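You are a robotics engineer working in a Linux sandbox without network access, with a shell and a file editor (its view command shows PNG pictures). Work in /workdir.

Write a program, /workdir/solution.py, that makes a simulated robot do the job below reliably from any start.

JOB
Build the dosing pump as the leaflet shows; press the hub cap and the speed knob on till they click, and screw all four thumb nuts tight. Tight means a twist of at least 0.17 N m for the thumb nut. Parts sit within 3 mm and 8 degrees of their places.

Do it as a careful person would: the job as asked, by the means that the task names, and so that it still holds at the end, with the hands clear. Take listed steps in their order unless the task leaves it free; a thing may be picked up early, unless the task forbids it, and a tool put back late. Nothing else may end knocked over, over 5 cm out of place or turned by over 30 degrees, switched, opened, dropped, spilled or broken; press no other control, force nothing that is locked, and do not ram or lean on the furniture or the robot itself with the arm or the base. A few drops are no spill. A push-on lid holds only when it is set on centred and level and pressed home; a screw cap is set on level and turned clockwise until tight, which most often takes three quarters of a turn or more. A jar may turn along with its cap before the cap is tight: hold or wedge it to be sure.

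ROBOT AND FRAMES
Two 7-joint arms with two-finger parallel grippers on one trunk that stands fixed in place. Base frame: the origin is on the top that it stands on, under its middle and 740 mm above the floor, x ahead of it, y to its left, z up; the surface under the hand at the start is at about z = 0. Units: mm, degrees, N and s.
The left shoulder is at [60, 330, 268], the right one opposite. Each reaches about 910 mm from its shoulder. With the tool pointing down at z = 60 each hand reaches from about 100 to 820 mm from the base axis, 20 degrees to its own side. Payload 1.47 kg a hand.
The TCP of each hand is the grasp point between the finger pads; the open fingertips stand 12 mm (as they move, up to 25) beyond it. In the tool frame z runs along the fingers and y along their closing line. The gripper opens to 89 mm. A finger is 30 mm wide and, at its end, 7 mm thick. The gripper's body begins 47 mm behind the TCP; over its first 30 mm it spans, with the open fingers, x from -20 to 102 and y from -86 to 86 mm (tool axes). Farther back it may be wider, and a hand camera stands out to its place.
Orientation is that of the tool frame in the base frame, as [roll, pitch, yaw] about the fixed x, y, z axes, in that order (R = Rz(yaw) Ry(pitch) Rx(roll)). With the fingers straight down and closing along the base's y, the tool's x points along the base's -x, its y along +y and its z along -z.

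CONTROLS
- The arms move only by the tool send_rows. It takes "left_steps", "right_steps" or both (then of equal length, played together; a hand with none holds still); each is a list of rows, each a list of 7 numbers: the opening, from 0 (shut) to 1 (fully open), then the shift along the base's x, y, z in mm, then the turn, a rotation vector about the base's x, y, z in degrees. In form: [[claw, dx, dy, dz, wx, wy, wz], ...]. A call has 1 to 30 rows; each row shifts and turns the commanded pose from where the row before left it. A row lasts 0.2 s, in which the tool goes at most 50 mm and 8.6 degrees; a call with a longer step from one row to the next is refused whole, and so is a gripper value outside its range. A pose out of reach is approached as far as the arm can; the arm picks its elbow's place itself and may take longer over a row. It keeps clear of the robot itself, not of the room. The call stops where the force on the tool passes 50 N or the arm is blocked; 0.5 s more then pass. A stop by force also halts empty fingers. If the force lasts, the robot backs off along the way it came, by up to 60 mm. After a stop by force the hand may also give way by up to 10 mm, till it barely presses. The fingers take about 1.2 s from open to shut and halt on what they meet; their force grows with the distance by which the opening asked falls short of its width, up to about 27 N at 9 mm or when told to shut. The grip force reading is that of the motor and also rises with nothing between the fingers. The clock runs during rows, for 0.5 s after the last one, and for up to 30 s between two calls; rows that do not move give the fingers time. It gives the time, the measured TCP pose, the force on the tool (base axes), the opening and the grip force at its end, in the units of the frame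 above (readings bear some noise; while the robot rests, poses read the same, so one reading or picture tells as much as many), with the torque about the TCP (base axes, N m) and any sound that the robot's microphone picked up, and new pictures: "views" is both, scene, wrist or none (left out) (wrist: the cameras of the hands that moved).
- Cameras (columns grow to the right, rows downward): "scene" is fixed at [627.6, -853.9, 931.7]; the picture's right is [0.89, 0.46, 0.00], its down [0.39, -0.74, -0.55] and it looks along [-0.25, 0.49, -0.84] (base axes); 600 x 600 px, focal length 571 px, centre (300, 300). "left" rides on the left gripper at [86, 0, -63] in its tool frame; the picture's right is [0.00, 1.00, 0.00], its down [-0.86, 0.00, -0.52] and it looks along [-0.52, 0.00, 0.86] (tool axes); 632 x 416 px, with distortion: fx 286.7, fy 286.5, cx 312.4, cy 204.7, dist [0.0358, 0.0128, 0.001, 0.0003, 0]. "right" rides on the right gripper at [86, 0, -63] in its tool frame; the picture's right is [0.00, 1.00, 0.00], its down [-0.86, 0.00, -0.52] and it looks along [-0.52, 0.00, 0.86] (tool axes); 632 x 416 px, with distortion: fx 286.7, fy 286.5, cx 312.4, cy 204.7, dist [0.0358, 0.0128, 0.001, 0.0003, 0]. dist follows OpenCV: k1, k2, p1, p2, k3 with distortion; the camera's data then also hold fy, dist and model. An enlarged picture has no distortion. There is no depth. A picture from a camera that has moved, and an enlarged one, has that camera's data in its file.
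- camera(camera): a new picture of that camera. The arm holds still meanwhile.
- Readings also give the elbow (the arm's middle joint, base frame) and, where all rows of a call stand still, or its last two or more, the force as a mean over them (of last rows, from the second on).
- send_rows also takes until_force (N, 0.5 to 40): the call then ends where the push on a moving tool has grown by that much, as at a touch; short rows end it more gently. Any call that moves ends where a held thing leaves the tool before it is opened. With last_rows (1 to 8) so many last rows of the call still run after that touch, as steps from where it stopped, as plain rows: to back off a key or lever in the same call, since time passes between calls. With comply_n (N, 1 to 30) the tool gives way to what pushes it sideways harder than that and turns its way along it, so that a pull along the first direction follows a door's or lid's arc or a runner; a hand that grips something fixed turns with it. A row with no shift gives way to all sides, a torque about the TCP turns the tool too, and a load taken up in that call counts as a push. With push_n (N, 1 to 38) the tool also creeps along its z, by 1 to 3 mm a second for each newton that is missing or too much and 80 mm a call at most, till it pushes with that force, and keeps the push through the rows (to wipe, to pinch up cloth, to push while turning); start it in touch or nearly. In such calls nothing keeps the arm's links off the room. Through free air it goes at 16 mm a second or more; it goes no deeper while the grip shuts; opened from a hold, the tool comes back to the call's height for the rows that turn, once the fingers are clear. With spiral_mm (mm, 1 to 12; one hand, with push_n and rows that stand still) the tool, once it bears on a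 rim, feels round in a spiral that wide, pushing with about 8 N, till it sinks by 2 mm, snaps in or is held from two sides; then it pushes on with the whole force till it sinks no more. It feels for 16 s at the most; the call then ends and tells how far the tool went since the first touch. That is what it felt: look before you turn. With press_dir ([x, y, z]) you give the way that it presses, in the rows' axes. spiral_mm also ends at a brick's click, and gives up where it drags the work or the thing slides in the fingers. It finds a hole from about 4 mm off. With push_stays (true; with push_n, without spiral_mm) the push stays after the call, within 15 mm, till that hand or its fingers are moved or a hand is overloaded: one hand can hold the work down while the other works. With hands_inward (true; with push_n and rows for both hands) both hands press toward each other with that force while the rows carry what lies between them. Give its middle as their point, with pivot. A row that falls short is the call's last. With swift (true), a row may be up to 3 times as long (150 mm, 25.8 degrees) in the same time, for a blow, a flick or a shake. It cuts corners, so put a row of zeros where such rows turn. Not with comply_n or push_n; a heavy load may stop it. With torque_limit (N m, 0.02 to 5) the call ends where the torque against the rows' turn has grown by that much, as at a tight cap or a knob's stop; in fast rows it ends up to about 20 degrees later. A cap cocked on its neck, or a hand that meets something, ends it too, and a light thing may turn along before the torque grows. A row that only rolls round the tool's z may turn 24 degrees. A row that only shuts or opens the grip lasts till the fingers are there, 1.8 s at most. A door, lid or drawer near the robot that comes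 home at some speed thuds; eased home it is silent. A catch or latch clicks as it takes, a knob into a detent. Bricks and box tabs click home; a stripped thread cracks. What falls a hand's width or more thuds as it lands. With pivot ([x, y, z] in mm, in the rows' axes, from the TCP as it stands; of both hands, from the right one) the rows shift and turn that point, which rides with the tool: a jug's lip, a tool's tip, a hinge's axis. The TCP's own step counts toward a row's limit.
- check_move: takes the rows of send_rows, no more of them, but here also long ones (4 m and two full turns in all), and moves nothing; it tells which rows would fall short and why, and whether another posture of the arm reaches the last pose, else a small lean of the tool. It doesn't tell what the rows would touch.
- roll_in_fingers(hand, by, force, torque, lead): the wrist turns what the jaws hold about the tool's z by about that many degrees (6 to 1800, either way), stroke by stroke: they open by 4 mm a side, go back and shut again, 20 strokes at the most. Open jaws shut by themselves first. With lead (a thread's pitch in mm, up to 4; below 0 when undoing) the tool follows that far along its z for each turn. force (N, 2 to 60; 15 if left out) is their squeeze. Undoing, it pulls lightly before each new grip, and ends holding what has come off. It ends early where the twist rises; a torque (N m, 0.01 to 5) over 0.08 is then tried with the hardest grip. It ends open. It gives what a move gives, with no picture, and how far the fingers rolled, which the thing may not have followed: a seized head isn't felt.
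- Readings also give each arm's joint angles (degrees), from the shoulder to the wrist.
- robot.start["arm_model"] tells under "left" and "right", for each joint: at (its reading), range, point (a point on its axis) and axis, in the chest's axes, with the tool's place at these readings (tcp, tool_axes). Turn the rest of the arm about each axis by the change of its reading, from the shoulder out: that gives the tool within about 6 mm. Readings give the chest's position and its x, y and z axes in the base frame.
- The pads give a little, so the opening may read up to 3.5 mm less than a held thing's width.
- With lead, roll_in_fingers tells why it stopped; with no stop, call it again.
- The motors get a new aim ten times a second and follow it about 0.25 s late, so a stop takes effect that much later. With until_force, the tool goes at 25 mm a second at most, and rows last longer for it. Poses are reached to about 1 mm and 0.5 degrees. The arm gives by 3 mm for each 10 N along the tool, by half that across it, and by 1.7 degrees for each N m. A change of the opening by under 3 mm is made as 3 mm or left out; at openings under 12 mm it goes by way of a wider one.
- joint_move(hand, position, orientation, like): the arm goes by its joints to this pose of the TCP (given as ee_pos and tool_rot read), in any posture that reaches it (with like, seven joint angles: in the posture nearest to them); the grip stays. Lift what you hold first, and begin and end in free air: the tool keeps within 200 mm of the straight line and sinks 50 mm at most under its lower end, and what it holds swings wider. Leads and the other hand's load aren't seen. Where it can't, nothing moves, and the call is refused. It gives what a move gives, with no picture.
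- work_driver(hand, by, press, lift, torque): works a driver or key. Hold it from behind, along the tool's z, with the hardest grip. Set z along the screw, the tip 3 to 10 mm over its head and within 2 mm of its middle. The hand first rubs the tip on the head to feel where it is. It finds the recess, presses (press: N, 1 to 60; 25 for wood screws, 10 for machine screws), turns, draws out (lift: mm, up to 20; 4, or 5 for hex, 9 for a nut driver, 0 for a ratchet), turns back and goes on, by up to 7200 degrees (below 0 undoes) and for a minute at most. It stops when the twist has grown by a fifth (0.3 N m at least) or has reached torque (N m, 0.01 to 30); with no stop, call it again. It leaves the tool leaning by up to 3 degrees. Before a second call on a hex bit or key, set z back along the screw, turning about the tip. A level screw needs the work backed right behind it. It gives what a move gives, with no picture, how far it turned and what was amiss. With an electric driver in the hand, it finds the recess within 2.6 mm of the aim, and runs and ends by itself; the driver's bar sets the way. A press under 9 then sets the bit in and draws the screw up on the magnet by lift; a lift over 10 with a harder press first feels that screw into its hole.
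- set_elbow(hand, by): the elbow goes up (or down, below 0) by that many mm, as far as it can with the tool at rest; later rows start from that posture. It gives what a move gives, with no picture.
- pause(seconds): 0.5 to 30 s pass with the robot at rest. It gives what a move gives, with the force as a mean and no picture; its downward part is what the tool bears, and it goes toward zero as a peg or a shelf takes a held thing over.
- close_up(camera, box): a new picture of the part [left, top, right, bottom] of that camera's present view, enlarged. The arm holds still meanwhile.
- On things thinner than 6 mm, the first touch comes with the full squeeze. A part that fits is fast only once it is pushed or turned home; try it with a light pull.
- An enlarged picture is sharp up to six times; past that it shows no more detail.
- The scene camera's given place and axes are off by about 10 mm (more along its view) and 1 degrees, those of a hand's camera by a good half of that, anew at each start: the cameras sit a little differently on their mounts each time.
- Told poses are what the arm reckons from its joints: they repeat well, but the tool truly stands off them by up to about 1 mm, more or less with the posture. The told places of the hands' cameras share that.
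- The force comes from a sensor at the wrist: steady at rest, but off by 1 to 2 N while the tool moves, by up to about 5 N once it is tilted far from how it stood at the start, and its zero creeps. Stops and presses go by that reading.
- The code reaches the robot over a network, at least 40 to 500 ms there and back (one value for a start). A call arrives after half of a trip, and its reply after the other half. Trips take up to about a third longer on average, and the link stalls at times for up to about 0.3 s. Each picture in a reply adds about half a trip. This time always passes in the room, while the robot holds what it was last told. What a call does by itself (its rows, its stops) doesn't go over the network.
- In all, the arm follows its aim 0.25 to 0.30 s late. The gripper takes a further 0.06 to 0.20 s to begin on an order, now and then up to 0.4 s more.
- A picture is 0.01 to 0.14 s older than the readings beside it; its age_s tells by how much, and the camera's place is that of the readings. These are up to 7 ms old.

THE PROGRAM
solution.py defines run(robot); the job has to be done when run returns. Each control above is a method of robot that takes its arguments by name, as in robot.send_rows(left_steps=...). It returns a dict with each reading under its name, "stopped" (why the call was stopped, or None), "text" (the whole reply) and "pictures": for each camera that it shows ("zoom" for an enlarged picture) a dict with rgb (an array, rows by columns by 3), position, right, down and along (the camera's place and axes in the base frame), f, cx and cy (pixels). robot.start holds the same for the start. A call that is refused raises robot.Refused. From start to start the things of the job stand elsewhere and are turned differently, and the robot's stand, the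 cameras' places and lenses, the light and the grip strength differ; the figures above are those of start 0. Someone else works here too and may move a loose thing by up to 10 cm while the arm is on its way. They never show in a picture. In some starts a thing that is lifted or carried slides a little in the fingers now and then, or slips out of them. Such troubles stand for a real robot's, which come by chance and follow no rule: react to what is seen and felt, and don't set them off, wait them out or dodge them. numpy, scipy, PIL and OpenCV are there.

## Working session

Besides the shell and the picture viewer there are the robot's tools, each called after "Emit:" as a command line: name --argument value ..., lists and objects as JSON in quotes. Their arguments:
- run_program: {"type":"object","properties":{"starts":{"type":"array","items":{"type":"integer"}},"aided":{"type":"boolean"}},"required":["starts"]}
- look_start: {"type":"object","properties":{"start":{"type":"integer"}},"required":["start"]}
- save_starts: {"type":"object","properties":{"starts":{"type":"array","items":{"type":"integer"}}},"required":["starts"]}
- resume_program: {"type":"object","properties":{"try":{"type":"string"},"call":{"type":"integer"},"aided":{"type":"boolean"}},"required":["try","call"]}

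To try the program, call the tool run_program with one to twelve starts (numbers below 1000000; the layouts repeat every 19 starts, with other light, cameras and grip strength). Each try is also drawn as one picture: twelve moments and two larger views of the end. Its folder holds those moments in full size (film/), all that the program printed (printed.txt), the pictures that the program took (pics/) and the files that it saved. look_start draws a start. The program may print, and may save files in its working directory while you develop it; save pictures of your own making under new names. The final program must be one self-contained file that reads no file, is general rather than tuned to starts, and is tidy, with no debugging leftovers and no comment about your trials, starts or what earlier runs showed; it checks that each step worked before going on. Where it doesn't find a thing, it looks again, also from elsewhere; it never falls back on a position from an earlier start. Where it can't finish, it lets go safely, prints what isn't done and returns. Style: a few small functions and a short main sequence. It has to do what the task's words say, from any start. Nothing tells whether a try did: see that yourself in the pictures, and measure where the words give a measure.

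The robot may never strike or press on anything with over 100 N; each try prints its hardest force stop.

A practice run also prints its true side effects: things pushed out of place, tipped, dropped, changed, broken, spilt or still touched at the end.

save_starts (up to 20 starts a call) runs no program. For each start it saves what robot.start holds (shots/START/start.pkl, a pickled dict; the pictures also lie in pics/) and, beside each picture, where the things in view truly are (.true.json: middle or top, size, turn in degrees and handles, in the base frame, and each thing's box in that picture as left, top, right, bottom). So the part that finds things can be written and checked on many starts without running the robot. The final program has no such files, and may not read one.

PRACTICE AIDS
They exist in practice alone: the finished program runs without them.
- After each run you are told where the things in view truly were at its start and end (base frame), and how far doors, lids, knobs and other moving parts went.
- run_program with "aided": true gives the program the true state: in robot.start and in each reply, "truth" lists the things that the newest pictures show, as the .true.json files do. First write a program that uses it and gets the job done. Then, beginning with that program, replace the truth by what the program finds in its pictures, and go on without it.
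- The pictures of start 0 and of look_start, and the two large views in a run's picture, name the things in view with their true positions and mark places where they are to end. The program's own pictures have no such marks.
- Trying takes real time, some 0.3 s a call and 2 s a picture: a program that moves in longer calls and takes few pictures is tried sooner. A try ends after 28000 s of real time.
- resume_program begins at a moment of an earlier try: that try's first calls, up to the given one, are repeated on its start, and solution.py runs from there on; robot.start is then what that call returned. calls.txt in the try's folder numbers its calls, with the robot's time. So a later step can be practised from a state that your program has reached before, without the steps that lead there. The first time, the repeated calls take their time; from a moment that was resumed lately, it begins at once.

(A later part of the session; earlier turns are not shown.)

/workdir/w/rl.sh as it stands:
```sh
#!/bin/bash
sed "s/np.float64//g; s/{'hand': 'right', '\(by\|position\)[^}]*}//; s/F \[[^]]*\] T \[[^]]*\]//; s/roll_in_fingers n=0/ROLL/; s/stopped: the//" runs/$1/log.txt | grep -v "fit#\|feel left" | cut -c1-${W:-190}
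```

Emit:
run_program --starts '[304,305,306,307,308,309,310,311,312,313,314,320]'

```text
start 304: the program ran to its end; ended at 2359 s after 1254 calls; force stops 0; side effects: none; picture: runs/063_start304/film.png
truly, at the start (base frame, mm): pump motor middle [307.0, -331.0, 69.0], turned -59.0 degrees; thrust washer middle [318.0, -79.0, 22.0], turned -48.0 degrees; drive disc middle [221.0, 29.0, 25.0], turned -48.0 degrees; roller pin middle [169.0, -18.0, 22.0], turned -48.0 degrees; roller middle [297.0, 39.0, 10.0], turned -30.0 degrees; roller pin middle [202.0, -55.0, 22.0], turned -48.0 degrees; roller middle [409.0, -272.0, 10.0], turned 71.0 degrees; roller middle [417.0, -180.0, 10.0], turned -148.0 degrees; keeper disc middle [271.0, -27.0, 24.0], turned -48.0 degrees; track housing middle [534.0, -311.0, 28.0], turned -115.0 degrees; inlet fitting middle [509.0, -541.0, 15.0], turned -129.0 degrees; outlet fitting middle [733.0, -569.0, 15.0], turned 27.0 degrees; pump cover middle [666.0, -399.0, 30.0], turned -41.0 degrees; speed knob middle [456.0, -390.0, 9.0], turned 128.0 degrees; thumb nut middle [783.0, -539.0, 8.0], turned -49.0 degrees; thumb nut middle [721.0, -302.0, 8.0], turned 100.0 degrees
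truly, at the end (base frame, mm): pump motor middle [307.0, -331.0, 69.0], turned -59.0 degrees; roller middle [275.0, -295.0, 85.0], turned 42.0 degrees; roller pin middle [292.0, -326.0, 87.0], turned -33.0 degrees; roller middle [293.0, -326.0, 85.0], turned 149.0 degrees; keeper disc middle [292.0, -306.0, 98.0], turned -59.0 degrees; track housing middle [292.0, -306.0, 90.0], turned -59.0 degrees; inlet fitting middle [232.0, -321.0, 102.0], turned -59.0 degrees; outlet fitting middle [251.0, -352.0, 102.0], turned -59.0 degrees; pump cover middle [292.0, -306.0, 128.0], turned -59.0 degrees; hub cap middle [292.0, -305.0, 110.0], turned -5.0 degrees; speed knob middle [341.0, -386.0, 72.0], turned 99.0 degrees; thumb nut middle [278.0, -360.0, 131.0], turned -66.0 degrees; thumb nut middle [305.0, -250.0, 131.0], turned 16.0 degrees; thumb nut middle [347.0, -319.0, 131.0], turned 147.0 degrees; thumb nut middle [237.0, -292.0, 131.0], turned 112.0 degrees; cover parts board middle [649.0, -457.0, 10.0], turned -41.0 degrees
Trying again, since the part has slipped out of the fingers.
Trying again, since the part has slipped out of the fingers.
The pump is built.

start 305: the program ran to its end; ended at 1453 s after 684 calls; force stops 0; side effects: none; picture: runs/063_start305/film.png
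truly, at the start (base frame, mm): pump motor middle [333.0, -313.0, 69.0], turned 81.0 degrees; thrust washer middle [297.0, -108.0, 22.0], turned -48.0 degrees; roller pin middle [148.0, -47.0, 22.0], turned -48.0 degrees; roller middle [367.0, -73.0, 9.0], turned 132.0 degrees; roller pin middle [181.0, -85.0, 22.0], turned -48.0 degrees; roller middle [91.0, 16.0, 10.0], turned -9.0 degrees; roller pin middle [215.0, -122.0, 22.0], turned -48.0 degrees; roller middle [444.0, -175.0, 10.0], turned 81.0 degrees; keeper disc middle [250.0, -56.0, 24.0], turned -48.0 degrees; track housing middle [454.0, -440.0, 28.0], turned 133.0 degrees; inlet fitting middle [596.0, -342.0, 15.0], turned 126.0 degrees; outlet fitting middle [633.0, -583.0, 27.0], turned 164.0 degrees; pump cover middle [635.0, -458.0, 30.0], turned -45.0 degrees; hub cap middle [79.0, -163.0, 7.0], turned 176.0 degrees; speed knob middle [103.0, -209.0, 9.0], turned -165.0 degrees; thumb nut middle [753.0, -446.0, 8.0], turned -43.0 degrees
truly, at the end (base frame, mm): pump motor middle [333.0, -313.0, 69.0], turned 81.0 degrees; drive disc middle [328.0, -343.0, 70.0], turned -159.0 degrees; roller pin middle [308.0, -340.0, 87.0], turned -101.0 degrees; roller middle [336.0, -363.0, 85.0], turned 108.0 degrees; roller pin middle [336.0, -363.0, 87.0], turned 3.0 degrees; roller middle [308.0, -340.0, 85.0], turned -17.0 degrees; roller pin middle [341.0, -327.0, 87.0], turned -71.0 degrees; roller middle [293.0, -193.0, 9.0], turned -30.0 degrees; keeper disc middle [250.0, -56.0, 24.0], turned -48.0 degrees; track housing middle [454.0, -440.0, 28.0], turned 133.0 degrees; inlet fitting middle [596.0, -342.0, 15.0], turned 126.0 degrees; outlet fitting middle [633.0, -583.0, 27.0], turned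 164.0 degrees; pump cover middle [635.0, -458.0, 30.0], turned -45.0 degrees; hub cap middle [79.0, -163.0, 7.0], turned 176.0 degrees; speed knob middle [103.0, -209.0, 9.0], turned -165.0 degrees; thumb nut middle [753.0, -446.0, 8.0], turned -43.0 degrees
Trying again, since the part has slipped out of the fingers.
Trying again, since the part has slipped out of the fingers.
Trying again, since the roller cannot be gripped where it lies.
Trying again, since the roller cannot be gripped where it lies.
Trying again, since the roller cannot be gripped where it lies.
Trying again, since the roller cannot be gripped where it lies.
Trying again, since the roller cannot be gripped where it lies.
Trying again, since the roller cannot be gripped where it lies.
Trying again, since the roller cannot be gripped where it lies.
Trying again, since the roller cannot be gripped where it lies.
Trying again, since the roller cannot be gripped where it lies.
Stopped, since the roller cannot be gripped where it lies. Not done: roller, keeper disc, hub cap, track housing, inlet fitting, outlet fitting, cover, thumb nut, thumb nut, thumb nut, thumb nut, speed knob

start 306: the program ran to its end; ended at 2343 s after 1075 calls; force stops 0; side effects: none; picture: runs/063_start306/film.png
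truly, at the start (base frame, mm): pump motor middle [280.0, -396.0, 69.0], turned -134.0 degrees; thrust washer middle [280.0, -187.0, 22.0], turned -50.0 degrees; drive disc middle [186.0, -77.0, 25.0], turned -50.0 degrees; roller middle [215.0, -262.0, 22.0], turned 162.0 degrees; roller middle [238.0, 29.0, 10.0], turned 17.0 degrees; keeper disc middle [234.0, -134.0, 24.0], turned -50.0 degrees; track housing middle [491.0, -372.0, 28.0], turned 43.0 degrees; inlet fitting middle [464.0, -615.0, 15.0], turned 76.0 degrees; outlet fitting middle [776.0, -582.0, 15.0], turned 40.0 degrees; pump cover middle [659.0, -483.0, 30.0], turned -46.0 degrees; hub cap middle [-12.0, -260.0, 7.0], turned 131.0 degrees; speed knob middle [139.0, 59.0, 9.0], turned 171.0 degrees; thumb nut middle [427.0, -259.0, 8.0], turned -24.0 degrees; thumb nut middle [415.0, -508.0, 8.0], turned 49.0 degrees; thumb nut middle [645.0, -608.0, 20.0], turned -135.0 degrees; thumb nut middle [731.0, -414.0, 8.0], turned 161.0 degrees
truly, at the end (base frame, mm): pump motor middle [280.0, -396.0, 69.0], turned -134.0 degrees; thrust washer middle [301.0, -375.0, 64.0], turned -48.0 degrees; keeper disc middle [302.0, -374.0, 98.0], turned -134.0 degrees; track housing middle [301.0, -375.0, 90.0], turned -134.0 degrees; inlet fitting middle [271.0, -321.0, 102.0], turned -134.0 degrees; outlet fitting middle [246.0, -347.0, 102.0], turned -134.0 degrees; pump cover middle [301.0, -374.0, 128.0], turned -44.0 degrees; hub cap middle [301.0, -374.0, 110.0], turned 0.0 degrees; speed knob middle [236.0, -442.0, 72.0], turned 141.0 degrees; thumb nut middle [300.0, -318.0, 131.0], turned -58.0 degrees; thumb nut middle [245.0, -376.0, 131.0], turned 25.0 degrees; thumb nut middle [358.0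, -373.0, 131.0], turned -146.0 degrees; thumb nut middle [302.0, -431.0, 131.0], turned 56.0 degrees; cover parts board middle [637.0, -539.0, 10.0], turned -46.0 degrees
Trying again, since the part has slipped out of the fingers.
Trying again, since the part has slipped out of the fingers.
Trying again, since the part has slipped out of the fingers.
Trying again, since the thumb nut cannot be gripped where it lies.
Trying again, since the thumb nut cannot be gripped where it lies.
Trying again, since the thumb nut cannot be gripped where it lies.
The pump is built.

start 307: the program ran to its end; ended at 2152 s after 1201 calls; force stops 0; side effects: none; picture: runs/063_start307/film.png
truly, at the start (base frame, mm): pump motor middle [337.0, -318.0, 69.0], turned -123.0 degrees; thrust washer middle [285.0, -71.0, 22.0], turned -48.0 degrees; drive disc middle [187.0, 37.0, 25.0], turned -48.0 degrees; roller pin middle [135.0, -11.0, 22.0], turned -48.0 degrees; roller middle [175.0, -236.0, 10.0], turned -180.0 degrees; roller pin middle [169.0, -48.0, 22.0], turned -48.0 degrees; roller middle [272.0, 91.0, 10.0], turned 24.0 degrees; roller pin middle [203.0, -85.0, 22.0], turned -48.0 degrees; roller middle [303.0, -186.0, 10.0], turned 158.0 degrees; keeper disc middle [238.0, -19.0, 24.0], turned -48.0 degrees; track housing middle [483.0, -405.0, 28.0], turned -45.0 degrees; inlet fitting middle [689.0, -484.0, 27.0], turned 125.0 degrees; outlet fitting middle [694.0, -545.0, 27.0], turned 69.0 degrees; pump cover middle [723.0, -388.0, 30.0], turned -50.0 degrees; hub cap middle [323.0, 56.0, 7.0], turned 63.0 degrees; speed knob middle [388.0, -54.0, 9.0], turned 77.0 degrees
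truly, at the end (base frame, mm): pump motor middle [337.0, -318.0, 69.0], turned -123.0 degrees; thrust washer middle [353.0, -293.0, 64.0], turned -36.0 degrees; drive disc middle [353.0, -293.0, 70.0], turned -122.0 degrees; roller middle [371.0, -304.0, 85.0], turned -69.0 degrees; roller middle [355.0, -271.0, 85.0], turned 156.0 degrees; keeper disc middle [354.0, -293.0, 98.0], turned -123.0 degrees; track housing middle [354.0, -292.0, 90.0], turned -123.0 degrees; inlet fitting middle [314.0, -245.0, 102.0], turned -123.0 degrees; outlet fitting middle [294.0, -276.0, 102.0], turned -123.0 degrees; pump cover middle [354.0, -292.0, 128.0], turned -33.0 degrees; hub cap middle [353.0, -293.0, 110.0], turned -47.0 degrees; speed knob middle [302.0, -372.0, 72.0], turned 120.0 degrees; thumb nut middle [298.0, -305.0, 131.0], turned -44.0 degrees; thumb nut middle [341.0, -237.0, 131.0], turned -18.0 degrees; thumb nut middle [408.0, -281.0, 131.0], turned -70.0 degrees; thumb nut middle [365.0, -348.0, 131.0], turned 104.0 degrees
Trying again, since the part has slipped out of the fingers.
Trying again, since the part has slipped out of the fingers.
The pump is built.

start 308: the program ran to its end; ended at 2040 s after 1010 calls; force stops 0; side effects: none; picture: runs/063_start308/film.png
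truly, at the start (base frame, mm): pump motor middle [261.0, -340.0, 69.0], turned 35.0 degrees; thrust washer middle [255.0, -122.0, 22.0], turned -46.0 degrees; roller pin middle [105.0, -65.0, 22.0], turned -46.0 degrees; roller middle [302.0, -15.0, 10.0], turned 16.0 degrees; roller pin middle [139.0, -101.0, 22.0], turned -46.0 degrees; roller middle [284.0, 26.0, 10.0], turned 76.0 degrees; roller pin middle [174.0, -138.0, 22.0], turned -46.0 degrees; roller middle [75.0, -216.0, 10.0], turned 63.0 degrees; keeper disc middle [207.0, -71.0, 24.0], turned -46.0 degrees; track housing middle [446.0, -232.0, 28.0], turned -38.0 degrees; inlet fitting middle [603.0, -547.0, 27.0], turned -134.0 degrees; outlet fitting middle [735.0, -585.0, 15.0], turned -135.0 degrees; pump cover middle [653.0, -438.0, 30.0], turned -46.0 degrees; hub cap middle [398.0, -140.0, 7.0], turned 66.0 degrees; speed knob middle [138.0, -254.0, 9.0], turned 48.0 degrees; thumb nut middle [694.0, -602.0, 8.0], turned 128.0 degrees
truly, at the end (base frame, mm): pump motor middle [261.0, -340.0, 69.0], turned 35.0 degrees; drive disc middle [237.0, -357.0, 70.0], turned -83.0 degrees; roller pin middle [229.0, -377.0, 87.0], turned -24.0 degrees; keeper disc middle [237.0, -357.0, 98.0], turned 155.0 degrees; track housing middle [237.0, -357.0, 90.0], turned 35.0 degrees; inlet fitting middle [257.0, -415.0, 102.0], turned 35.0 degrees; outlet fitting middle [286.0, -395.0, 102.0], turned 35.0 degrees; pump cover middle [236.0, -356.0, 128.0], turned -55.0 degrees; hub cap middle [237.0, -357.0, 110.0], turned 86.0 degrees; speed knob middle [314.0, -303.0, 72.0], turned 25.0 degrees; thumb nut middle [181.0, -347.0, 131.0], turned 136.0 degrees; thumb nut middle [292.0, -367.0, 131.0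], turned 78.0 degrees; thumb nut middle [227.0, -413.0, 131.0], turned -174.0 degrees; thumb nut middle [247.0, -301.0, 131.0], turned 134.0 degrees; cover parts board middle [631.0, -494.0, 10.0], turned -46.0 degrees; dosing pump leaflet middle [566.0, -56.0, 133.0], turned -53.0 degrees
Trying again, since the part has slipped out of the fingers.
The pump is built.

start 309: the program ran to its end; ended at 2706 s after 1142 calls; force stops 0; side effects: none; picture: runs/063_start309/film.png
truly, at the start (base frame, mm): pump motor middle [500.0, -261.0, 69.0], turned -57.0 degrees; thrust washer middle [339.0, -100.0, 22.0], turned -48.0 degrees; drive disc middle [241.0, 7.0, 25.0], turned -48.0 degrees; roller middle [53.0, -88.0, 10.0], turned -5.0 degrees; roller pin middle [223.0, -77.0, 22.0], turned -48.0 degrees; roller middle [276.0, -255.0, 9.0], turned -143.0 degrees; roller pin middle [257.0, -114.0, 22.0], turned -48.0 degrees; roller middle [134.0, -186.0, 10.0], turned -165.0 degrees; keeper disc middle [291.0, -49.0, 24.0], turned -48.0 degrees; track housing middle [317.0, -305.0, 28.0], turned -133.0 degrees; inlet fitting middle [712.0, -331.0, 15.0], turned -110.0 degrees; outlet fitting middle [588.0, -621.0, 15.0], turned -141.0 degrees; pump cover middle [670.0, -423.0, 30.0], turned -45.0 degrees; hub cap middle [329.0, 36.0, 7.0], turned 107.0 degrees; speed knob middle [170.0, 94.0, 9.0], turned 113.0 degrees; thumb nut middle [724.0, -573.0, 8.0], turned -120.0 degrees
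truly, at the end (base frame, mm): pump motor middle [500.0, -261.0, 69.0], turned -57.0 degrees; roller pin middle [486.0, -256.0, 87.0], turned -29.0 degrees; roller pin middle [502.0, -223.0, 87.0], turned -119.0 degrees; keeper disc middle [484.0, -235.0, 98.0], turned -57.0 degrees; track housing middle [484.0, -235.0, 90.0], turned -57.0 degrees; inlet fitting middle [425.0, -251.0, 102.0], turned -57.0 degrees; outlet fitting middle [444.0, -282.0, 102.0], turned -57.0 degrees; pump cover middle [485.0, -235.0, 128.0], turned -57.0 degrees; hub cap middle [484.0, -235.0, 110.0], turned 64.0 degrees; speed knob middle [535.0, -315.0, 72.0], turned -5.0 degrees; thumb nut middle [539.0, -247.0, 131.0], turned -89.0 degrees; thumb nut middle [496.0, -180.0, 131.0], turned 83.0 degrees; thumb nut middle [472.0, -291.0, 131.0], turned 39.0 degrees; thumb nut middle [429.0, -223.0, 131.0], turned -77.0 degrees; dosing pump leaflet middle [627.0, -65.0, 133.0], turned -45.0 degrees; cover parts board middle [649.0, -479.0, 10.0], turned -45.0 degrees
Trying again, since the part has slipped out of the fingers.
Trying again, since the part has slipped out of the fingers.
Trying again, since the inlet fitting is not where it was.
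The pump is built.

start 310: the program ran to its end; ended at 2359 s after 1151 calls; force stops 0; side effects: none; picture: runs/063_start310/film.png
truly, at the start (base frame, mm): pump motor middle [332.0, -304.0, 69.0], turned -45.0 degrees; thrust washer middle [295.0, -90.0, 22.0], turned -41.0 degrees; drive disc middle [185.0, 4.0, 25.0], turned -41.0 degrees; roller pin middle [140.0, -49.0, 22.0], turned -41.0 degrees; roller middle [114.0, -228.0, 10.0], turned 132.0 degrees; roller pin middle [178.0, -82.0, 22.0], turned -41.0 degrees; roller middle [41.0, -177.0, 10.0], turned -146.0 degrees; roller middle [213.0, -306.0, 10.0], turned 35.0 degrees; keeper disc middle [242.0, -45.0, 24.0], turned -41.0 degrees; track housing middle [452.0, -454.0, 28.0], turned 142.0 degrees; inlet fitting middle [799.0, -522.0, 15.0], turned 156.0 degrees; outlet fitting middle [547.0, -319.0, 15.0], turned 77.0 degrees; pump cover middle [616.0, -493.0, 30.0], turned -47.0 degrees; hub cap middle [425.0, -219.0, 7.0], turned 32.0 degrees; speed knob middle [247.0, 37.0, 9.0], turned -29.0 degrees; thumb nut middle [559.0, -661.0, 20.0], turned -57.0 degrees
truly, at the end (base frame, mm): pump motor middle [332.0, -304.0, 69.0], turned -45.0 degrees; thrust washer middle [312.0, -283.0, 64.0], turned -56.0 degrees; roller pin middle [317.0, -302.0, 87.0], turned -11.0 degrees; keeper disc middle [312.0, -283.0, 98.0], turned -45.0 degrees; track housing middle [312.0, -283.0, 90.0], turned -45.0 degrees; inlet fitting middle [257.0, -313.0, 102.0], turned -45.0 degrees; outlet fitting middle [282.0, -338.0, 102.0], turned -45.0 degrees; pump cover middle [311.0, -283.0, 128.0], turned -45.0 degrees; hub cap middle [311.0, -283.0, 110.0], turned 32.0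 degrees; speed knob middle [378.0, -349.0, 72.0], turned -104.0 degrees; thumb nut middle [255.0, -283.0, 131.0], turned -25.0 degrees; thumb nut middle [368.0, -283.0, 131.0], turned -86.0 degrees; thumb nut middle [311.0, -339.0, 131.0], turned 175.0 degrees; thumb nut middle [311.0, -226.0, 131.0], turned -88.0 degrees; dosing pump leaflet middle [595.0, -129.0, 133.0], turned -49.0 degrees; cover parts board middle [592.0, -549.0, 10.0], turned -47.0 degrees
The pump is built.

start 311: the program ran to its end; ended at 2088 s after 1232 calls; force stops 0; side effects: none; picture: runs/063_start311/film.png
truly, at the start (base frame, mm): pump motor middle [387.0, -298.0, 69.0], turned 139.0 degrees; thrust washer middle [276.0, -120.0, 22.0], turned -45.0 degrees; drive disc middle [173.0, -18.0, 25.0], turned -45.0 degrees; roller middle [261.0, -173.0, 22.0], turned 92.0 degrees; roller pin middle [159.0, -102.0, 22.0], turned -45.0 degrees; roller pin middle [194.0, -138.0, 22.0], turned -45.0 degrees; roller middle [322.0, -69.0, 10.0], turned 2.0 degrees; keeper disc middle [226.0, -71.0, 24.0], turned -45.0 degrees; track housing middle [219.0, -385.0, 28.0], turned -107.0 degrees; inlet fitting middle [558.0, -361.0, 15.0], turned -92.0 degrees; outlet fitting middle [720.0, -407.0, 15.0], turned -42.0 degrees; pump cover middle [631.0, -461.0, 30.0], turned -44.0 degrees; hub cap middle [252.0, -1.0, 7.0], turned 144.0 degrees; thumb nut middle [668.0, -317.0, 8.0], turned 116.0 degrees; thumb nut middle [528.0, -659.0, 8.0], turned -116.0 degrees; thumb nut middle [772.0, -541.0, 8.0], turned 18.0 degrees
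truly, at the end (base frame, mm): pump motor middle [387.0, -298.0, 69.0], turned 140.0 degrees; roller pin middle [431.0, -322.0, 87.0], turned -174.0 degrees; roller pin middle [404.0, -298.0, 87.0], turned -175.0 degrees; keeper disc middle [410.0, -318.0, 98.0], turned -101.0 degrees; track housing middle [411.0, -318.0, 90.0], turned 140.0 degrees; inlet fitting middle [463.0, -284.0, 102.0], turned 140.0 degrees; outlet fitting middle [436.0, -261.0, 102.0], turned 140.0 degrees; pump cover middle [409.0, -318.0, 128.0], turned -40.0 degrees; hub cap middle [410.0, -318.0, 110.0], turned -46.0 degrees; speed knob middle [338.0, -257.0, 72.0], turned 124.0 degrees; thumb nut middle [353.0, -322.0, 131.0], turned 86.0 degrees; thumb nut middle [414.0, -374.0, 131.0], turned 170.0 degrees; thumb nut middle [405.0, -261.0, 131.0], turned 41.0 degrees; thumb nut middle [466.0, -313.0, 131.0], turned -47.0 degrees; dosing pump leaflet middle [488.0, -1.0, 133.0], turned -35.0 degrees; cover parts board middle [610.0, -518.0, 10.0], turned -44.0 degrees
Trying again, since the roller was not gripped.
Trying again, since there is no free way.
Trying again, since the part has slipped out of the fingers.
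The pump is built.

start 312: the program ran to its end; ended at 2971 s after 1544 calls; force stops 0; side effects: none; picture: runs/063_start312/film.png
truly, at the start (base frame, mm): pump motor middle [307.0, -453.0, 69.0], turned -138.0 degrees; thrust washer middle [276.0, -120.0, 22.0], turned -45.0 degrees; drive disc middle [173.0, -18.0, 25.0], turned -45.0 degrees; roller pin middle [124.0, -67.0, 22.0], turned -45.0 degrees; roller middle [88.0, -31.0, 10.0], turned -68.0 degrees; roller pin middle [159.0, -102.0, 22.0], turned -45.0 degrees; roller middle [387.0, -124.0, 10.0], turned -65.0 degrees; roller pin middle [194.0, -138.0, 22.0], turned -45.0 degrees; roller middle [103.0, -219.0, 10.0], turned 121.0 degrees; keeper disc middle [226.0, -71.0, 24.0], turned -45.0 degrees; track housing middle [481.0, -284.0, 28.0], turned -68.0 degrees; inlet fitting middle [665.0, -319.0, 15.0], turned 76.0 degrees; outlet fitting middle [400.0, -529.0, 15.0], turned -46.0 degrees; pump cover middle [599.0, -500.0, 30.0], turned -43.0 degrees; hub cap middle [379.0, -193.0, 7.0], turned 45.0 degrees; speed knob middle [441.0, -399.0, 9.0], turned 163.0 degrees
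truly, at the end (base frame, mm): pump motor middle [307.0, -452.0, 69.0], turned -138.0 degrees; roller middle [344.0, -449.0, 85.0], turned -70.0 degrees; keeper disc middle [330.0, -433.0, 98.0], turned -138.0 degrees; track housing middle [329.0, -432.0, 90.0], turned -139.0 degrees; inlet fitting middle [304.0, -376.0, 102.0], turned -139.0 degrees; outlet fitting middle [277.0, -399.0, 102.0], turned -139.0 degrees; pump cover middle [330.0, -433.0, 128.0], turned -49.0 degrees; hub cap middle [330.0, -433.0, 110.0], turned 75.0 degrees; speed knob middle [259.0, -495.0, 72.0], turned 159.0 degrees; thumb nut middle [386.0, -436.0, 131.0], turned -94.0 degrees; thumb nut middle [273.0, -429.0, 131.0], turned -133.0 degrees; thumb nut middle [326.0, -489.0, 131.0], turned 123.0 degrees; thumb nut middle [333.0, -376.0, 131.0], turned 93.0 degrees; cover parts board middle [579.0, -557.0, 10.0], turned -43.0 degrees
Trying again, since the hub cap was not gripped.
Trying again, since the part has slipped out of the fingers.
The pump is built.

start 313: the program ran to its end; ended at 2119 s after 960 calls; force stops 0; side effects: none; picture: runs/063_start313/film.png
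truly, at the start (base frame, mm): pump motor middle [274.0, -403.0, 69.0], turned 23.0 degrees; thrust washer middle [276.0, -120.0, 22.0], turned -45.0 degrees; drive disc middle [173.0, -18.0, 25.0], turned -45.0 degrees; roller pin middle [124.0, -67.0, 22.0], turned -45.0 degrees; roller middle [280.0, 7.0, 10.0], turned -24.0 degrees; roller pin middle [159.0, -102.0, 22.0], turned -45.0 degrees; roller middle [313.0, -44.0, 10.0], turned -134.0 degrees; roller pin middle [194.0, -138.0, 22.0], turned -45.0 degrees; roller middle [85.0, -195.0, 10.0], turned -81.0 degrees; keeper disc middle [226.0, -71.0, 24.0], turned -45.0 degrees; track housing middle [511.0, -319.0, 28.0], turned 71.0 degrees; inlet fitting middle [722.0, -569.0, 15.0], turned 26.0 degrees; outlet fitting middle [782.0, -479.0, 9.0], turned -63.0 degrees; pump cover middle [635.0, -458.0, 30.0], turned -45.0 degrees; speed knob middle [375.0, -124.0, 9.0], turned -127.0 degrees; thumb nut middle [554.0, -585.0, 20.0], turned 12.0 degrees
truly, at the end (base frame, mm): pump motor middle [274.0, -403.0, 69.0], turned 23.0 degrees; thrust washer middle [246.0, -415.0, 64.0], turned -67.0 degrees; roller middle [238.0, -397.0, 85.0], turned -149.0 degrees; roller pin middle [235.0, -432.0, 87.0], turned -52.0 degrees; roller middle [235.0, -432.0, 85.0], turned -126.0 degrees; roller pin middle [268.0, -417.0, 87.0], turned -125.0 degrees; keeper disc middle [247.0, -415.0, 98.0], turned 144.0 degrees; track housing middle [246.0, -415.0, 90.0], turned 23.0 degrees; inlet fitting middle [253.0, -476.0, 102.0], turned 23.0 degrees; outlet fitting middle [286.0, -462.0, 102.0], turned 23.0 degrees; pump cover middle [246.0, -414.0, 128.0], turned -66.0 degrees; hub cap middle [246.0, -415.0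, 110.0], turned -84.0 degrees; speed knob middle [332.0, -378.0, 72.0], turned -103.0 degrees; thumb nut middle [225.0, -468.0, 131.0], turned -40.0 degrees; thumb nut middle [299.0, -436.0, 131.0], turned 123.0 degrees; thumb nut middle [194.0, -394.0, 131.0], turned 131.0 degrees
The pump is built.

start 314: the program ran to its end; ended at 2292 s after 1204 calls; force stops 0; side effects: none; picture: runs/063_start314/film.png
truly, at the start (base frame, mm): pump motor middle [332.0, -304.0, 69.0], turned -45.0 degrees; thrust washer middle [276.0, -120.0, 22.0], turned -45.0 degrees; drive disc middle [173.0, -18.0, 25.0], turned -45.0 degrees; roller pin middle [124.0, -67.0, 22.0], turned -45.0 degrees; roller middle [187.0, 73.0, 10.0], turned -53.0 degrees; roller pin middle [159.0, -103.0, 22.0], turned -45.0 degrees; roller middle [147.0, -258.0, 9.0], turned -53.0 degrees; roller pin middle [194.0, -138.0, 22.0], turned -45.0 degrees; roller middle [124.0, -225.0, 10.0], turned 179.0 degrees; keeper disc middle [226.0, -71.0, 24.0], turned -45.0 degrees; track housing middle [452.0, -419.0, 28.0], turned -41.0 degrees; inlet fitting middle [735.0, -423.0, 15.0], turned -152.0 degrees; outlet fitting middle [363.0, -514.0, 15.0], turned 99.0 degrees; pump cover middle [654.0, -449.0, 30.0], turned -47.0 degrees; hub cap middle [196.0, -388.0, 7.0], turned 175.0 degrees; speed knob middle [395.0, -179.0, 9.0], turned 33.0 degrees
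truly, at the end (base frame, mm): pump motor middle [332.0, -304.0, 69.0], turned -45.0 degrees; thrust washer middle [312.0, -283.0, 64.0], turned -136.0 degrees; drive disc middle [312.0, -283.0, 70.0], turned -43.0 degrees; keeper disc middle [312.0, -282.0, 98.0], turned -45.0 degrees; track housing middle [312.0, -283.0, 90.0], turned -45.0 degrees; inlet fitting middle [257.0, -312.0, 102.0], turned -45.0 degrees; outlet fitting middle [283.0, -338.0, 102.0], turned -45.0 degrees; pump cover middle [312.0, -283.0, 128.0], turned -45.0 degrees; hub cap middle [312.0, -283.0, 111.0], turned -138.0 degrees; speed knob middle [378.0, -349.0, 72.0], turned -40.0 degrees; thumb nut middle [311.0, -339.0, 131.0], turned -51.0 degrees; thumb nut middle [255.0, -283.0, 131.0], turned -14.0 degrees; thumb nut middle [311.0, -226.0, 131.0], turned -8.0 degrees; thumb nut middle [368.0, -283.0, 131.0], turned 76.0 degrees; cover parts board middle [631.0, -505.0, 10.0], turned -47.0 degrees; dosing pump leaflet middle [507.0, -39.0, 133.0], turned -45.0 degrees
Trying again, since the outlet fitting was not gripped.
The pump is built.

start 320: the program ran to its end; ended at 2209 s after 984 calls; force stops 0; side effects: none; picture: runs/063_start320/film.png
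truly, at the start (base frame, mm): pump motor middle [308.0, -358.0, 69.0], turned 47.0 degrees; thrust washer middle [276.0, -120.0, 22.0], turned -45.0 degrees; drive disc middle [173.0, -18.0, 25.0], turned -45.0 degrees; roller pin middle [124.0, -67.0, 22.0], turned -45.0 degrees; roller middle [392.0, -198.0, 10.0], turned 126.0 degrees; roller pin middle [159.0, -102.0, 22.0], turned -45.0 degrees; roller middle [168.0, -289.0, 10.0], turned -130.0 degrees; roller pin middle [194.0, -138.0, 22.0], turned -45.0 degrees; roller middle [303.0, -226.0, 10.0], turned 59.0 degrees; keeper disc middle [226.0, -71.0, 24.0], turned -45.0 degrees; track housing middle [430.0, -473.0, 28.0], turned 44.0 degrees; inlet fitting middle [585.0, -334.0, 15.0], turned -93.0 degrees; outlet fitting middle [787.0, -570.0, 9.0], turned -125.0 degrees; pump cover middle [683.0, -468.0, 30.0], turned -50.0 degrees; speed knob middle [73.0, -217.0, 9.0], turned -98.0 degrees; thumb nut middle [487.0, -327.0, 8.0], turned -141.0 degrees
truly, at the end (base frame, mm): pump motor middle [308.0, -358.0, 69.0], turned 47.0 degrees; thrust washer middle [287.0, -380.0, 64.0], turned -44.0 degrees; drive disc middle [288.0, -380.0, 70.0], turned 166.0 degrees; roller middle [273.0, -366.0, 85.0], turned 68.0 degrees; roller middle [283.0, -401.0, 85.0], turned 1.0 degrees; keeper disc middle [288.0, -380.0, 98.0], turned 167.0 degrees; track housing middle [288.0, -380.0, 90.0], turned 47.0 degrees; inlet fitting middle [319.0, -433.0, 102.0], turned 47.0 degrees; outlet fitting middle [344.0, -407.0, 102.0], turned 47.0 degrees; pump cover middle [287.0, -380.0, 128.0], turned -43.0 degrees; hub cap middle [288.0, -380.0, 110.0], turned 122.0 degrees; speed knob middle [352.0, -312.0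, 72.0], turned -133.0 degrees; thumb nut middle [231.0, -382.0, 131.0], turned 159.0 degrees; thumb nut middle [286.0, -324.0, 131.0], turned -51.0 degrees; thumb nut middle [344.0, -378.0, 131.0], turned 170.0 degrees; thumb nut middle [289.0, -437.0, 131.0], turned -38.0 degrees
Trying again, since the part has slipped out of the fingers.
The pump is built.
```

```bash
cd /workdir; W=200 w/rl.sh 063_start305 | awk '/STEP 7/{f=1} f' | head -120
```

```text
[ 467   873s 1541r] === STEP 7 roller
[ 468   875s 1541r] direct roller (288.4,-201.9,9.0 y149.4 l90.0) None
[ 468   875s 1548r] righting roller (288.4,-201.9,9.0 y149.4 l90.0) None
Trying again, since the roller cannot be gripped where it lies.
[ 473   887s 1556r]   joint_move n=0  [ 517.3 -381.2  339.8] w 23.7  J [-19.  -4.  12. 103.   1.  81.  -0.] 
[ 474   888s 1556r] direct roller (288.4,-201.9,9.0 y149.4 l90.0) None
[ 474   888s 1561r] righting roller (288.4,-201.9,9.0 y149.4 l90.0) None
Trying again, since the roller cannot be gripped where it lies.
[ 479   898s 1567r]   joint_move n=0  [ 517.2 -380.4  340. ] w 23.7  J [-19.  -4.  12. 103.   1.  81.  -1.] 
[ 480   900s 1568r] direct roller (288.4,-201.9,9.0 y149.4 l90.0) None
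[ 480   900s 1572r] righting roller (288.4,-201.9,9.0 y149.4 l90.0) None
Trying again, since the roller cannot be gripped where it lies.
[ 485   910s 1578r]   joint_move n=0  [ 517.1 -380.2  340.1] w 23.7  J [-19.  -4.  12. 103.   1.  81.  -1.] 
[ 487   912s 1580r]   travel -> (606.4,-550.6,287.2 roll180 tilt24.5 wr465) [-25.   4.   4. 111.  -0.  40.   0.]
[ 490   914s 1582r]   travel -> (647.1,-380.7,286.4 roll180 tilt25.0 wr463) [-16.   4.  11. 112.  -1.  39.   1.]
[ 493   917s 1585r]   travel -> (415.9,-459.5,336.0 roll180 tilt24.8 wr253) [-24. -39.   3. 142.   3.  52.  -3.]
[ 496   920s 1588r]   travel -> (395.9,-270.5,341.3 roll180 tilt19.8 wr240) [ -6. -45.  11. 141.  11.  64.  -9.]
[ 499   922s 1591r]   travel -> (286.7,-102.6,311.8 roll180 tilt20.2 wr218) [ 16. -53.  20. 148.  23.  64. -20.]
[ 503   926s 1594r]   set_elbow n=0  [176.6  -9.9 290.7] w 23.7  J [ 56. -45.  11. 150.  12.  55. -10.] OOR: row 1
[ 503   926s 1594r]   travel -> (176.6,-9.9,290.7 roll181 tilt20.1 wr238) [ 56. -45.  11. 150.  12.  55. -10.]
[ 506   929s 1597r]   travel -> (71.9,-150.5,303.1 roll150 tilt10.3 wr132) [ 61. -76.  14. 153.  13.  92.   2.]
[ 507   929s 1606r] large HOUSING (453.5,-440.2,0.0 y132.5 l0.0)
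[ 510   944s 1615r]   travel -> (453.5,-440.0,201.3 roll180 tilt-0.2 wr410) [  9. -11. -24. 132.  -5.  58.   4.]
[ 511   944s 1619r] noted track housing (453.9,-440.1,0.0 y132.5 l0.0)
[ 511   944s 1619r] examine track housing [ 453.46 -440.18    0.  ] -> ('track housing', array([ 453.89, -440.11,   28.  ]), '(453.9,-440.1,0.0 y132.5 l0.0)')
[ 511   944s 1622r] large COVER (635.2,-458.3,20.0 y44.9 l0.0)
[ 513   952s 1628r]   travel -> (635.2,-458.9,199.1 roll180 tilt-0.3 wr591) [  7.  26. -24.  89.  12.  68.  -7.]
[ 514   952s 1632r] noted cover (635.2,-458.2,20.0 y44.9 l0.0)
[ 514   952s 1632r] examine cover [ 635.17 -458.32   20.  ] -> ('cover', array([ 635.23, -458.16,   30.  ]), '(635.2,-458.2,20.0 y44.9 l0.0)')
[ 516   960s 1639r]   travel -> (250.9,-56.5,152.2 roll180 tilt0.2 wr332) [ 49. -21.   6. 151.   3.  50.  -2.]
[ 517   960s 1644r] noted keeper disc (249.9,-56.2,20.0 y71.9 l0.0)
[ 517   960s 1644r] examine keeper disc [249.58 -56.38  20.  ] -> ('keeper disc', array([249.93, -56.15,  23.5 ]), '(249.9,-56.2,20.0 y71.9 l0.0)')
[ 519   970s 1655r]   travel -> (100.1,-133.1,111.8 roll164 tilt-20.0 wr297) [ 57. -29.  15. 162.  14.  66.   8.]
[ 520   970s 1658r] noted hub cap (78.8,-163.2,13.0 y-0.3 l180.0)
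[ 520   970s 1658r] examine hub cap [  78. -163.    0.] -> ('hub cap', array([  78.75, -163.16,    6.5 ]), '(78.8,-163.2,13.0 y-0.3 l180.0)')
[ 522   984s 1674r]   travel -> (754.4,-446.4,122.6 roll180 tilt-0.1 wr705) [ -3.  59. -16.  45.  14.  77.  -5.]
[ 523   984s 1679r] noted thumb nut (753.4,-446.1,0.0 y0.4 l0.0)
[ 523   984s 1679r] examine thumb nut [ 754. -447.    0.] -> ('thumb nut', array([ 753.4 , -446.13,    8.  ]), '(753.4,-446.1,0.0 y0.4 l0.0)')
[ 525   994s 1689r]   travel -> (706.2,-580.3,121.7 roll180 tilt0.2 wr692) [-12.  55. -18.  54.  16.  73.  -6.]
[ 526   994s 1694r] noted thumb nut (705.4,-580.4,0.0 y-0.5 l0.0)
[ 526   994s 1694r] examine thumb nut [ 706. -581.    0.] -> ('thumb nut', array([ 705.38, -580.41,    8.  ]), '(705.4,-580.4,0.0 y-0.5 l0.0)')
[ 529  1004s 1706r]   set_elbow n=0  [ 477.6 -564.8  121.9] w 23.7  J [ -1.  11. -29. 124.   8.  47.  -5.] OOR: row 1
[ 529  1004s 1706r]   travel -> (477.6,-564.8,121.9 roll180 tilt-0.1 wr480) [ -1.  11. -29. 124.   8.  47.  -5.]
[ 530  1004s 1715r] noted thumb nut (478.3,-565.7,0.0 y0.2 l0.0)
[ 530  1004s 1715r] examine thumb nut [ 478. -565.    0.] -> ('thumb nut', array([ 478.28, -565.65,    8.  ]), '(478.3,-565.7,0.0 y0.2 l0.0)')
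[ 532  1021s 1730r]   travel -> (294.2,-193.6,122.2 roll180 tilt-0.1 wr272) [ 32. -32.  -1. 164.  -1.  47.   1.]
[ 533  1021s 1740r] noted roller (287.9,-201.9,9.0 y149.3 l90.0)
[ 533  1021s 1740r] examine thumb nut [ 294. -193.    0.] -> ('roller', array([ 293.01, -193.33,    9.  ]), '(287.9,-201.9,9.0 y149.3 l90.0)')
[ 536  1036s 1749r]   set_elbow n=0  [ 377.6 -541.   123.3] w 23.7  J [ -4.  -9. -30. 144.  -7.  43.   5.] OOR: row 1
[ 536  1036s 1749r]   travel -> (377.6,-541.0,123.3 roll180 tilt0.3 wr380) [ -4.  -9. -30. 144.  -7.  43.   5.]
[ 537  1036s 1754r] noted thumb nut (375.8,-540.9,0.0 y-0.2 l0.0)
[ 537  1036s 1754r] examine thumb nut [ 378. -541.    0.] -> ('thumb nut', array([ 375.76, -540.91,    8.  ]), '(375.8,-540.9,0.0 y-0.2 l0.0)')
[ 539  1049s 1764r]   travel -> (592.5,-344.4,139.5 roll180 tilt-0.2 wr534) [ 14.  18. -17. 110.   6.  53.  -4.]
[ 540  1049s 1769r] noted inlet fitting (594.6,-343.4,0.0 y126.1 l0.0)
[ 540  1049s 1769r] examine inlet fitting [ 592. -345.    0.] -> ('inlet fitting', array([ 596.73, -341.77,   14.5 ]), '(594.6,-343.4,0.0 y126.1 l0.0)')
[ 542  1060s 1779r]   travel -> (631.8,-589.4,151.6 roll180 tilt-0.1 wr628) [ -8.  37. -23.  81.  15.  65.  -9.]
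[ 546  1074s 1796r]   set_elbow n=0  [ 627.6 -546.4  144.1] w 23.7  J [  6.  28. -25. 100. -10.  47.  75.] OOR: row 1
[ 546  1074s 1796r]   travel -> (627.6,-546.4,144.1 roll107 tilt20.0 wr569) [  6.  28. -25. 100. -10.  47.  75.]
[ 547  1074s 1810r] noted outlet fitting (633.0,-585.5,12.0 y163.3 l0.0)
[ 547  1074s 1810r] examine outlet fitting [ 632. -589.   12.] -> ('outlet fitting', array([ 633.82, -582.87,   26.5 ]), '(633.0,-585.5,12.0 y163.3 l0.0)')
[ 549  1095s 1823r]   travel -> (592.2,-640.6,137.5 roll180 tilt0.1 wr616) [-25.  33.  -7.  86.   5.  61.  -3.]
[ 550  1095s 1828r] examine speed knob [ 592. -641.   12.] -> None
[ 553  1106s 1833r]   set_elbow n=0  [ 225.7 -132.8  133.7] w 23.7  J [ 40. -21.  10. 152.   3.  65.  -3.] OOR: row 1
[ 554  1107s 1833r]   travel -> (117.7,-172.1,118.7 roll180 tilt-20.1 wr271) [ 56. -38.  15. 166.   8.  71.  -8.]
[ 558  1117s 1842r]   set_elbow n=0  [  67.1 -194.8  118.3] w 23.7  J [102. -64.  12. 179.  -5.  77. 128.] OOR: row 1
[ 558  1117s 1842r]   travel -> (67.1,-194.8,118.3 roll43 tilt19.8 wr192) [102. -64.  12. 179.  -5.  77. 128.]
[ 559  1117s 1844r] noted speed knob (103.7,-209.3,0.0 y0.5 l0.0)
[ 559  1117s 1844r] examine speed knob [ 104. -209.    0.] -> ('speed knob', array([ 103.72, -209.26,    9.  ]), '(103.7,-209.3,0.0 y0.5 l0.0)')
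[ 560  1120s 1845r] direct roller (287.9,-201.9,9.0 y149.3 l90.0) None
[ 560  1120s 1854r] righting roller (287.9,-201.9,9.0 y149.3 l90.0) None
Trying again, since the roller cannot be gripped where it lies.
[ 565  1138s 1861r]   set_elbow n=0  [367.5  37.1 339.5] w 23.7  J [142. -10. -86.  99. -10.  82.   8.] OOR: row 1
[ 566  1141s 1862r]   joint_move n=0  [355.8  22.3 340.2] w 23.7  J [ 52.  -4.  -2. 103.   0.  81.  -0.] 
[ 567  1142s 1863r] direct roller (287.9,-201.9,9.0 y149.3 l90.0) None
[ 567  1142s 1870r] righting roller (287.9,-201.9,9.0 y149.3 l90.0) None
Trying again, since the roller cannot be gripped where it lies.
[ 572  1155s 1877r]   joint_move n=0  [357.1  21.4 340.1] w 23.7  J [ 51.  -4.  -1. 102.  -0.  81.   0.] 
[ 573  1156s 1878r] direct roller (287.9,-201.9,9.0 y149.3 l90.0) None
[ 573  1156s 1884r] righting roller (287.9,-201.9,9.0 y149.3 l90.0) None
Trying again, since the roller cannot be gripped where it lies.
[ 578  1168s 1891r]   joint_move n=0  [356.   22.5 340. ] w 23.7  J [ 51.  -4.  -1. 103.   0.  81.  -0.] 
[ 579  1169s 1892r] direct roller (287.9,-201.9,9.0 y149.3 l90.0) None
[ 579  1169s 1900r] righting roller (287.9,-201.9,9.0 y149.3 l90.0) None
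Trying again, since the roller cannot be gripped where it lies.
[ 584  1183s 1908r]   joint_move n=0  [357.1  21.7 340. ] w 23.7  J [ 51.  -4.  -1. 102.  -0.  81.   0.] 
[ 587  1190s 1912r]   set_elbow n=0  [ 606.7 -549.9  286.4] w 23.7  J [ 10.   5. -33. 111.   5.  39.  -3.] OOR: row 1
[ 587  1190s 1912r]   travel -> (606.7,-549.9,286.4 roll180 tilt25.0 wr462) [ 10.   5. -33. 111.   5.  39.  -3.]
[ 590  1193s 1915r]   travel -> (646.4,-382.6,286.9 roll180 tilt25.1 wr461) [ 18.   4. -24. 112.   3.  39.  -2.]
[ 593  1196s 1918r]   travel -> (415.5,-458.9,336.0 roll180 tilt25.3 wr250) [  6. -43. -20. 142. -21.  55.  16.]
[ 596  1199s 1921r]   travel -> (395.3,-269.8,341.7 roll179 tilt20.1 wr238) [ 24. -45. -10. 141. -10.  63.   9.]
[ 599  1202s 1923r]   travel -> (287.0,-102.5,311.4 roll180 tilt20.1 wr218) [ 45. -49.   0. 149.   1.  60.  -0.]
[ 602  1204s 1926r]   travel -> (177.2,-9.5,291.5 roll180 tilt19.8 wr240) [ 61. -44.   7. 149.   8.  55.  -6.]
[ 605  1207s 1928r]   travel -> (72.5,-149.9,302.6 roll150 tilt10.2 wr133) [ 65. -75.  12. 154.  11.  90.   6.]
[ 606  1207s 1937r] large HOUSING (453.5,-440.2,0.0 y132.5 l0.0)
[ 610  1222s 1943r]   set_elbow n=0  [ 452.7 -439.4  201.2] w 23.7  J [ 15. -11. -30. 132.  -7.  58.   6.] OOR: row 1
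[ 610  1222s 1943r]   travel -> (452.7,-439.4,201.2 roll180 tilt-0.1 wr408) [ 15. -11. -30. 132.  -7.  58.   6.]
[ 611  1222s 1945r] noted track housing (453.7,-440.2,0.0 y132.5 l0.0)
[ 611  1222s 1945r] examine track housing [ 453.48 -440.15    0.  ] -> ('track housing', array([ 453.73, -440.24,   28.  ]), '(453.7,-440.2,0.0 y132.5 l0.0)')
[ 611  1222s 1947r] large COVER (635.0,-458.2,20.0 y44.9 l0.0)
[ 614  1230s 1951r]   set_elbow n=0  [ 634.6 -458.7  199.3] w 23.7  J [ -1.  25. -14.  90.   7.  66.  -4.] OOR: row 1
[ 614  1230s 1951r]   travel -> (634.6,-458.7,199.3 roll180 tilt0.1 wr588) [ -1.  25. -14.  90.   7.  66.  -4.]
[ 615  1230s 1954r] noted cover (635.2,-458.2,20.0 y44.8 l0.0)
[ 615  1230s 1954r] examine cover [ 634.97 -458.24   20.  ] -> ('cover', array([ 635.16, -458.18,   30.  ]), '(635.2,-458.2,20.0 y44.8 l0.0)')
[ 617  1238s 1957r]   travel -> (250.0,-56.5,152.4 roll180 tilt0.2 wr332) [ 38. -22.  17. 151.   8.  50.  -6.]
[ 618  1238s 1960r] noted keeper disc (250.1,-56.3,20.0 y71.9 l0.0)
[ 618  1238s 1960r] examine keeper disc [249.58 -56.38  20.  ] -> ('keeper disc', array([250.12, -56.26,  23.5 ]), '(250.1,-56.3,20.0 y71.9 l0.0)')
[ 620  1248s 1969r]   travel -> (103.1,-132.7,111.9 roll164 tilt-20.0 wr298) [ 47. -30.  25. 161.  18.  68.   4.]
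[ 621  1248s 1970r] noted hub cap (79.2,-162.9,13.0 y-0.6 l180.0)
[ 621  1248s 1970r] examine hub cap [  80. -163.    0.] -> ('hub cap', array([  79.17, -162.86,    6.5 ]), '(79.2,-162.9,13.0 y-0.6 l180.0)')
[ 623  1261s 1981r]   travel -> (754.4,-446.3,122.3 roll180 tilt0.0 wr704) [-7. 59. -6. 45.  5. 76. -2.]
[ 624  1261s 1986r] noted thumb nut (753.2,-446.1,0.0 y0.4 l0.0)
[ 624  1261s 1986r] examine thumb nut [ 754. -447.    0.] -> ('thumb nut', array([ 753.21, -446.06,    8.  ]), '(753.2,-446.1,0.0 y0.4 l0.0)')
[ 626  1272s 1995r]   travel -> (705.8,-580.5,122.4 roll180 tilt0.0 wr693) [-17.  54.  -9.  54.   7.  73.  -3.]
[ 627  1272s 2001r] noted thumb nut (705.4,-580.4,0.0 y-0.3 l0.0)
[ 627  1272s 2001r] examine thumb nut [ 706. -581.    0.] -> ('thumb nut', array([ 705.37, -580.35,    8.  ]), '(705.4,-580.4,0.0 y-0.3 l0.0)')
[ 629  1283s 2012r]   travel -> (477.9,-564.6,122.0 roll180 tilt0.4 wr477) [-15.  10. -14. 124.   3.  46.  -2.]
[ 630  1283s 2026r] noted thumb nut (478.4,-565.5,-0.0 y0.3 l0.0)
[ 630  1283s 2026r] examine thumb nut [ 478. -565.    0.] -> ('thumb nut', array([ 478.44, -565.46,    8.  ]), '(478.4,-565.5,-0.0 y0.3 l0.0)')
[ 632  1305s 2039r]   travel -> (293.7,-192.6,122.3 roll180 tilt-0.1 wr272) [ 20. -32.  12. 164.   8.  48.  -6.]
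[ 633  1305s 2050r] noted roller (288.3,-201.9,9.0 y149.3 l90.0)
```

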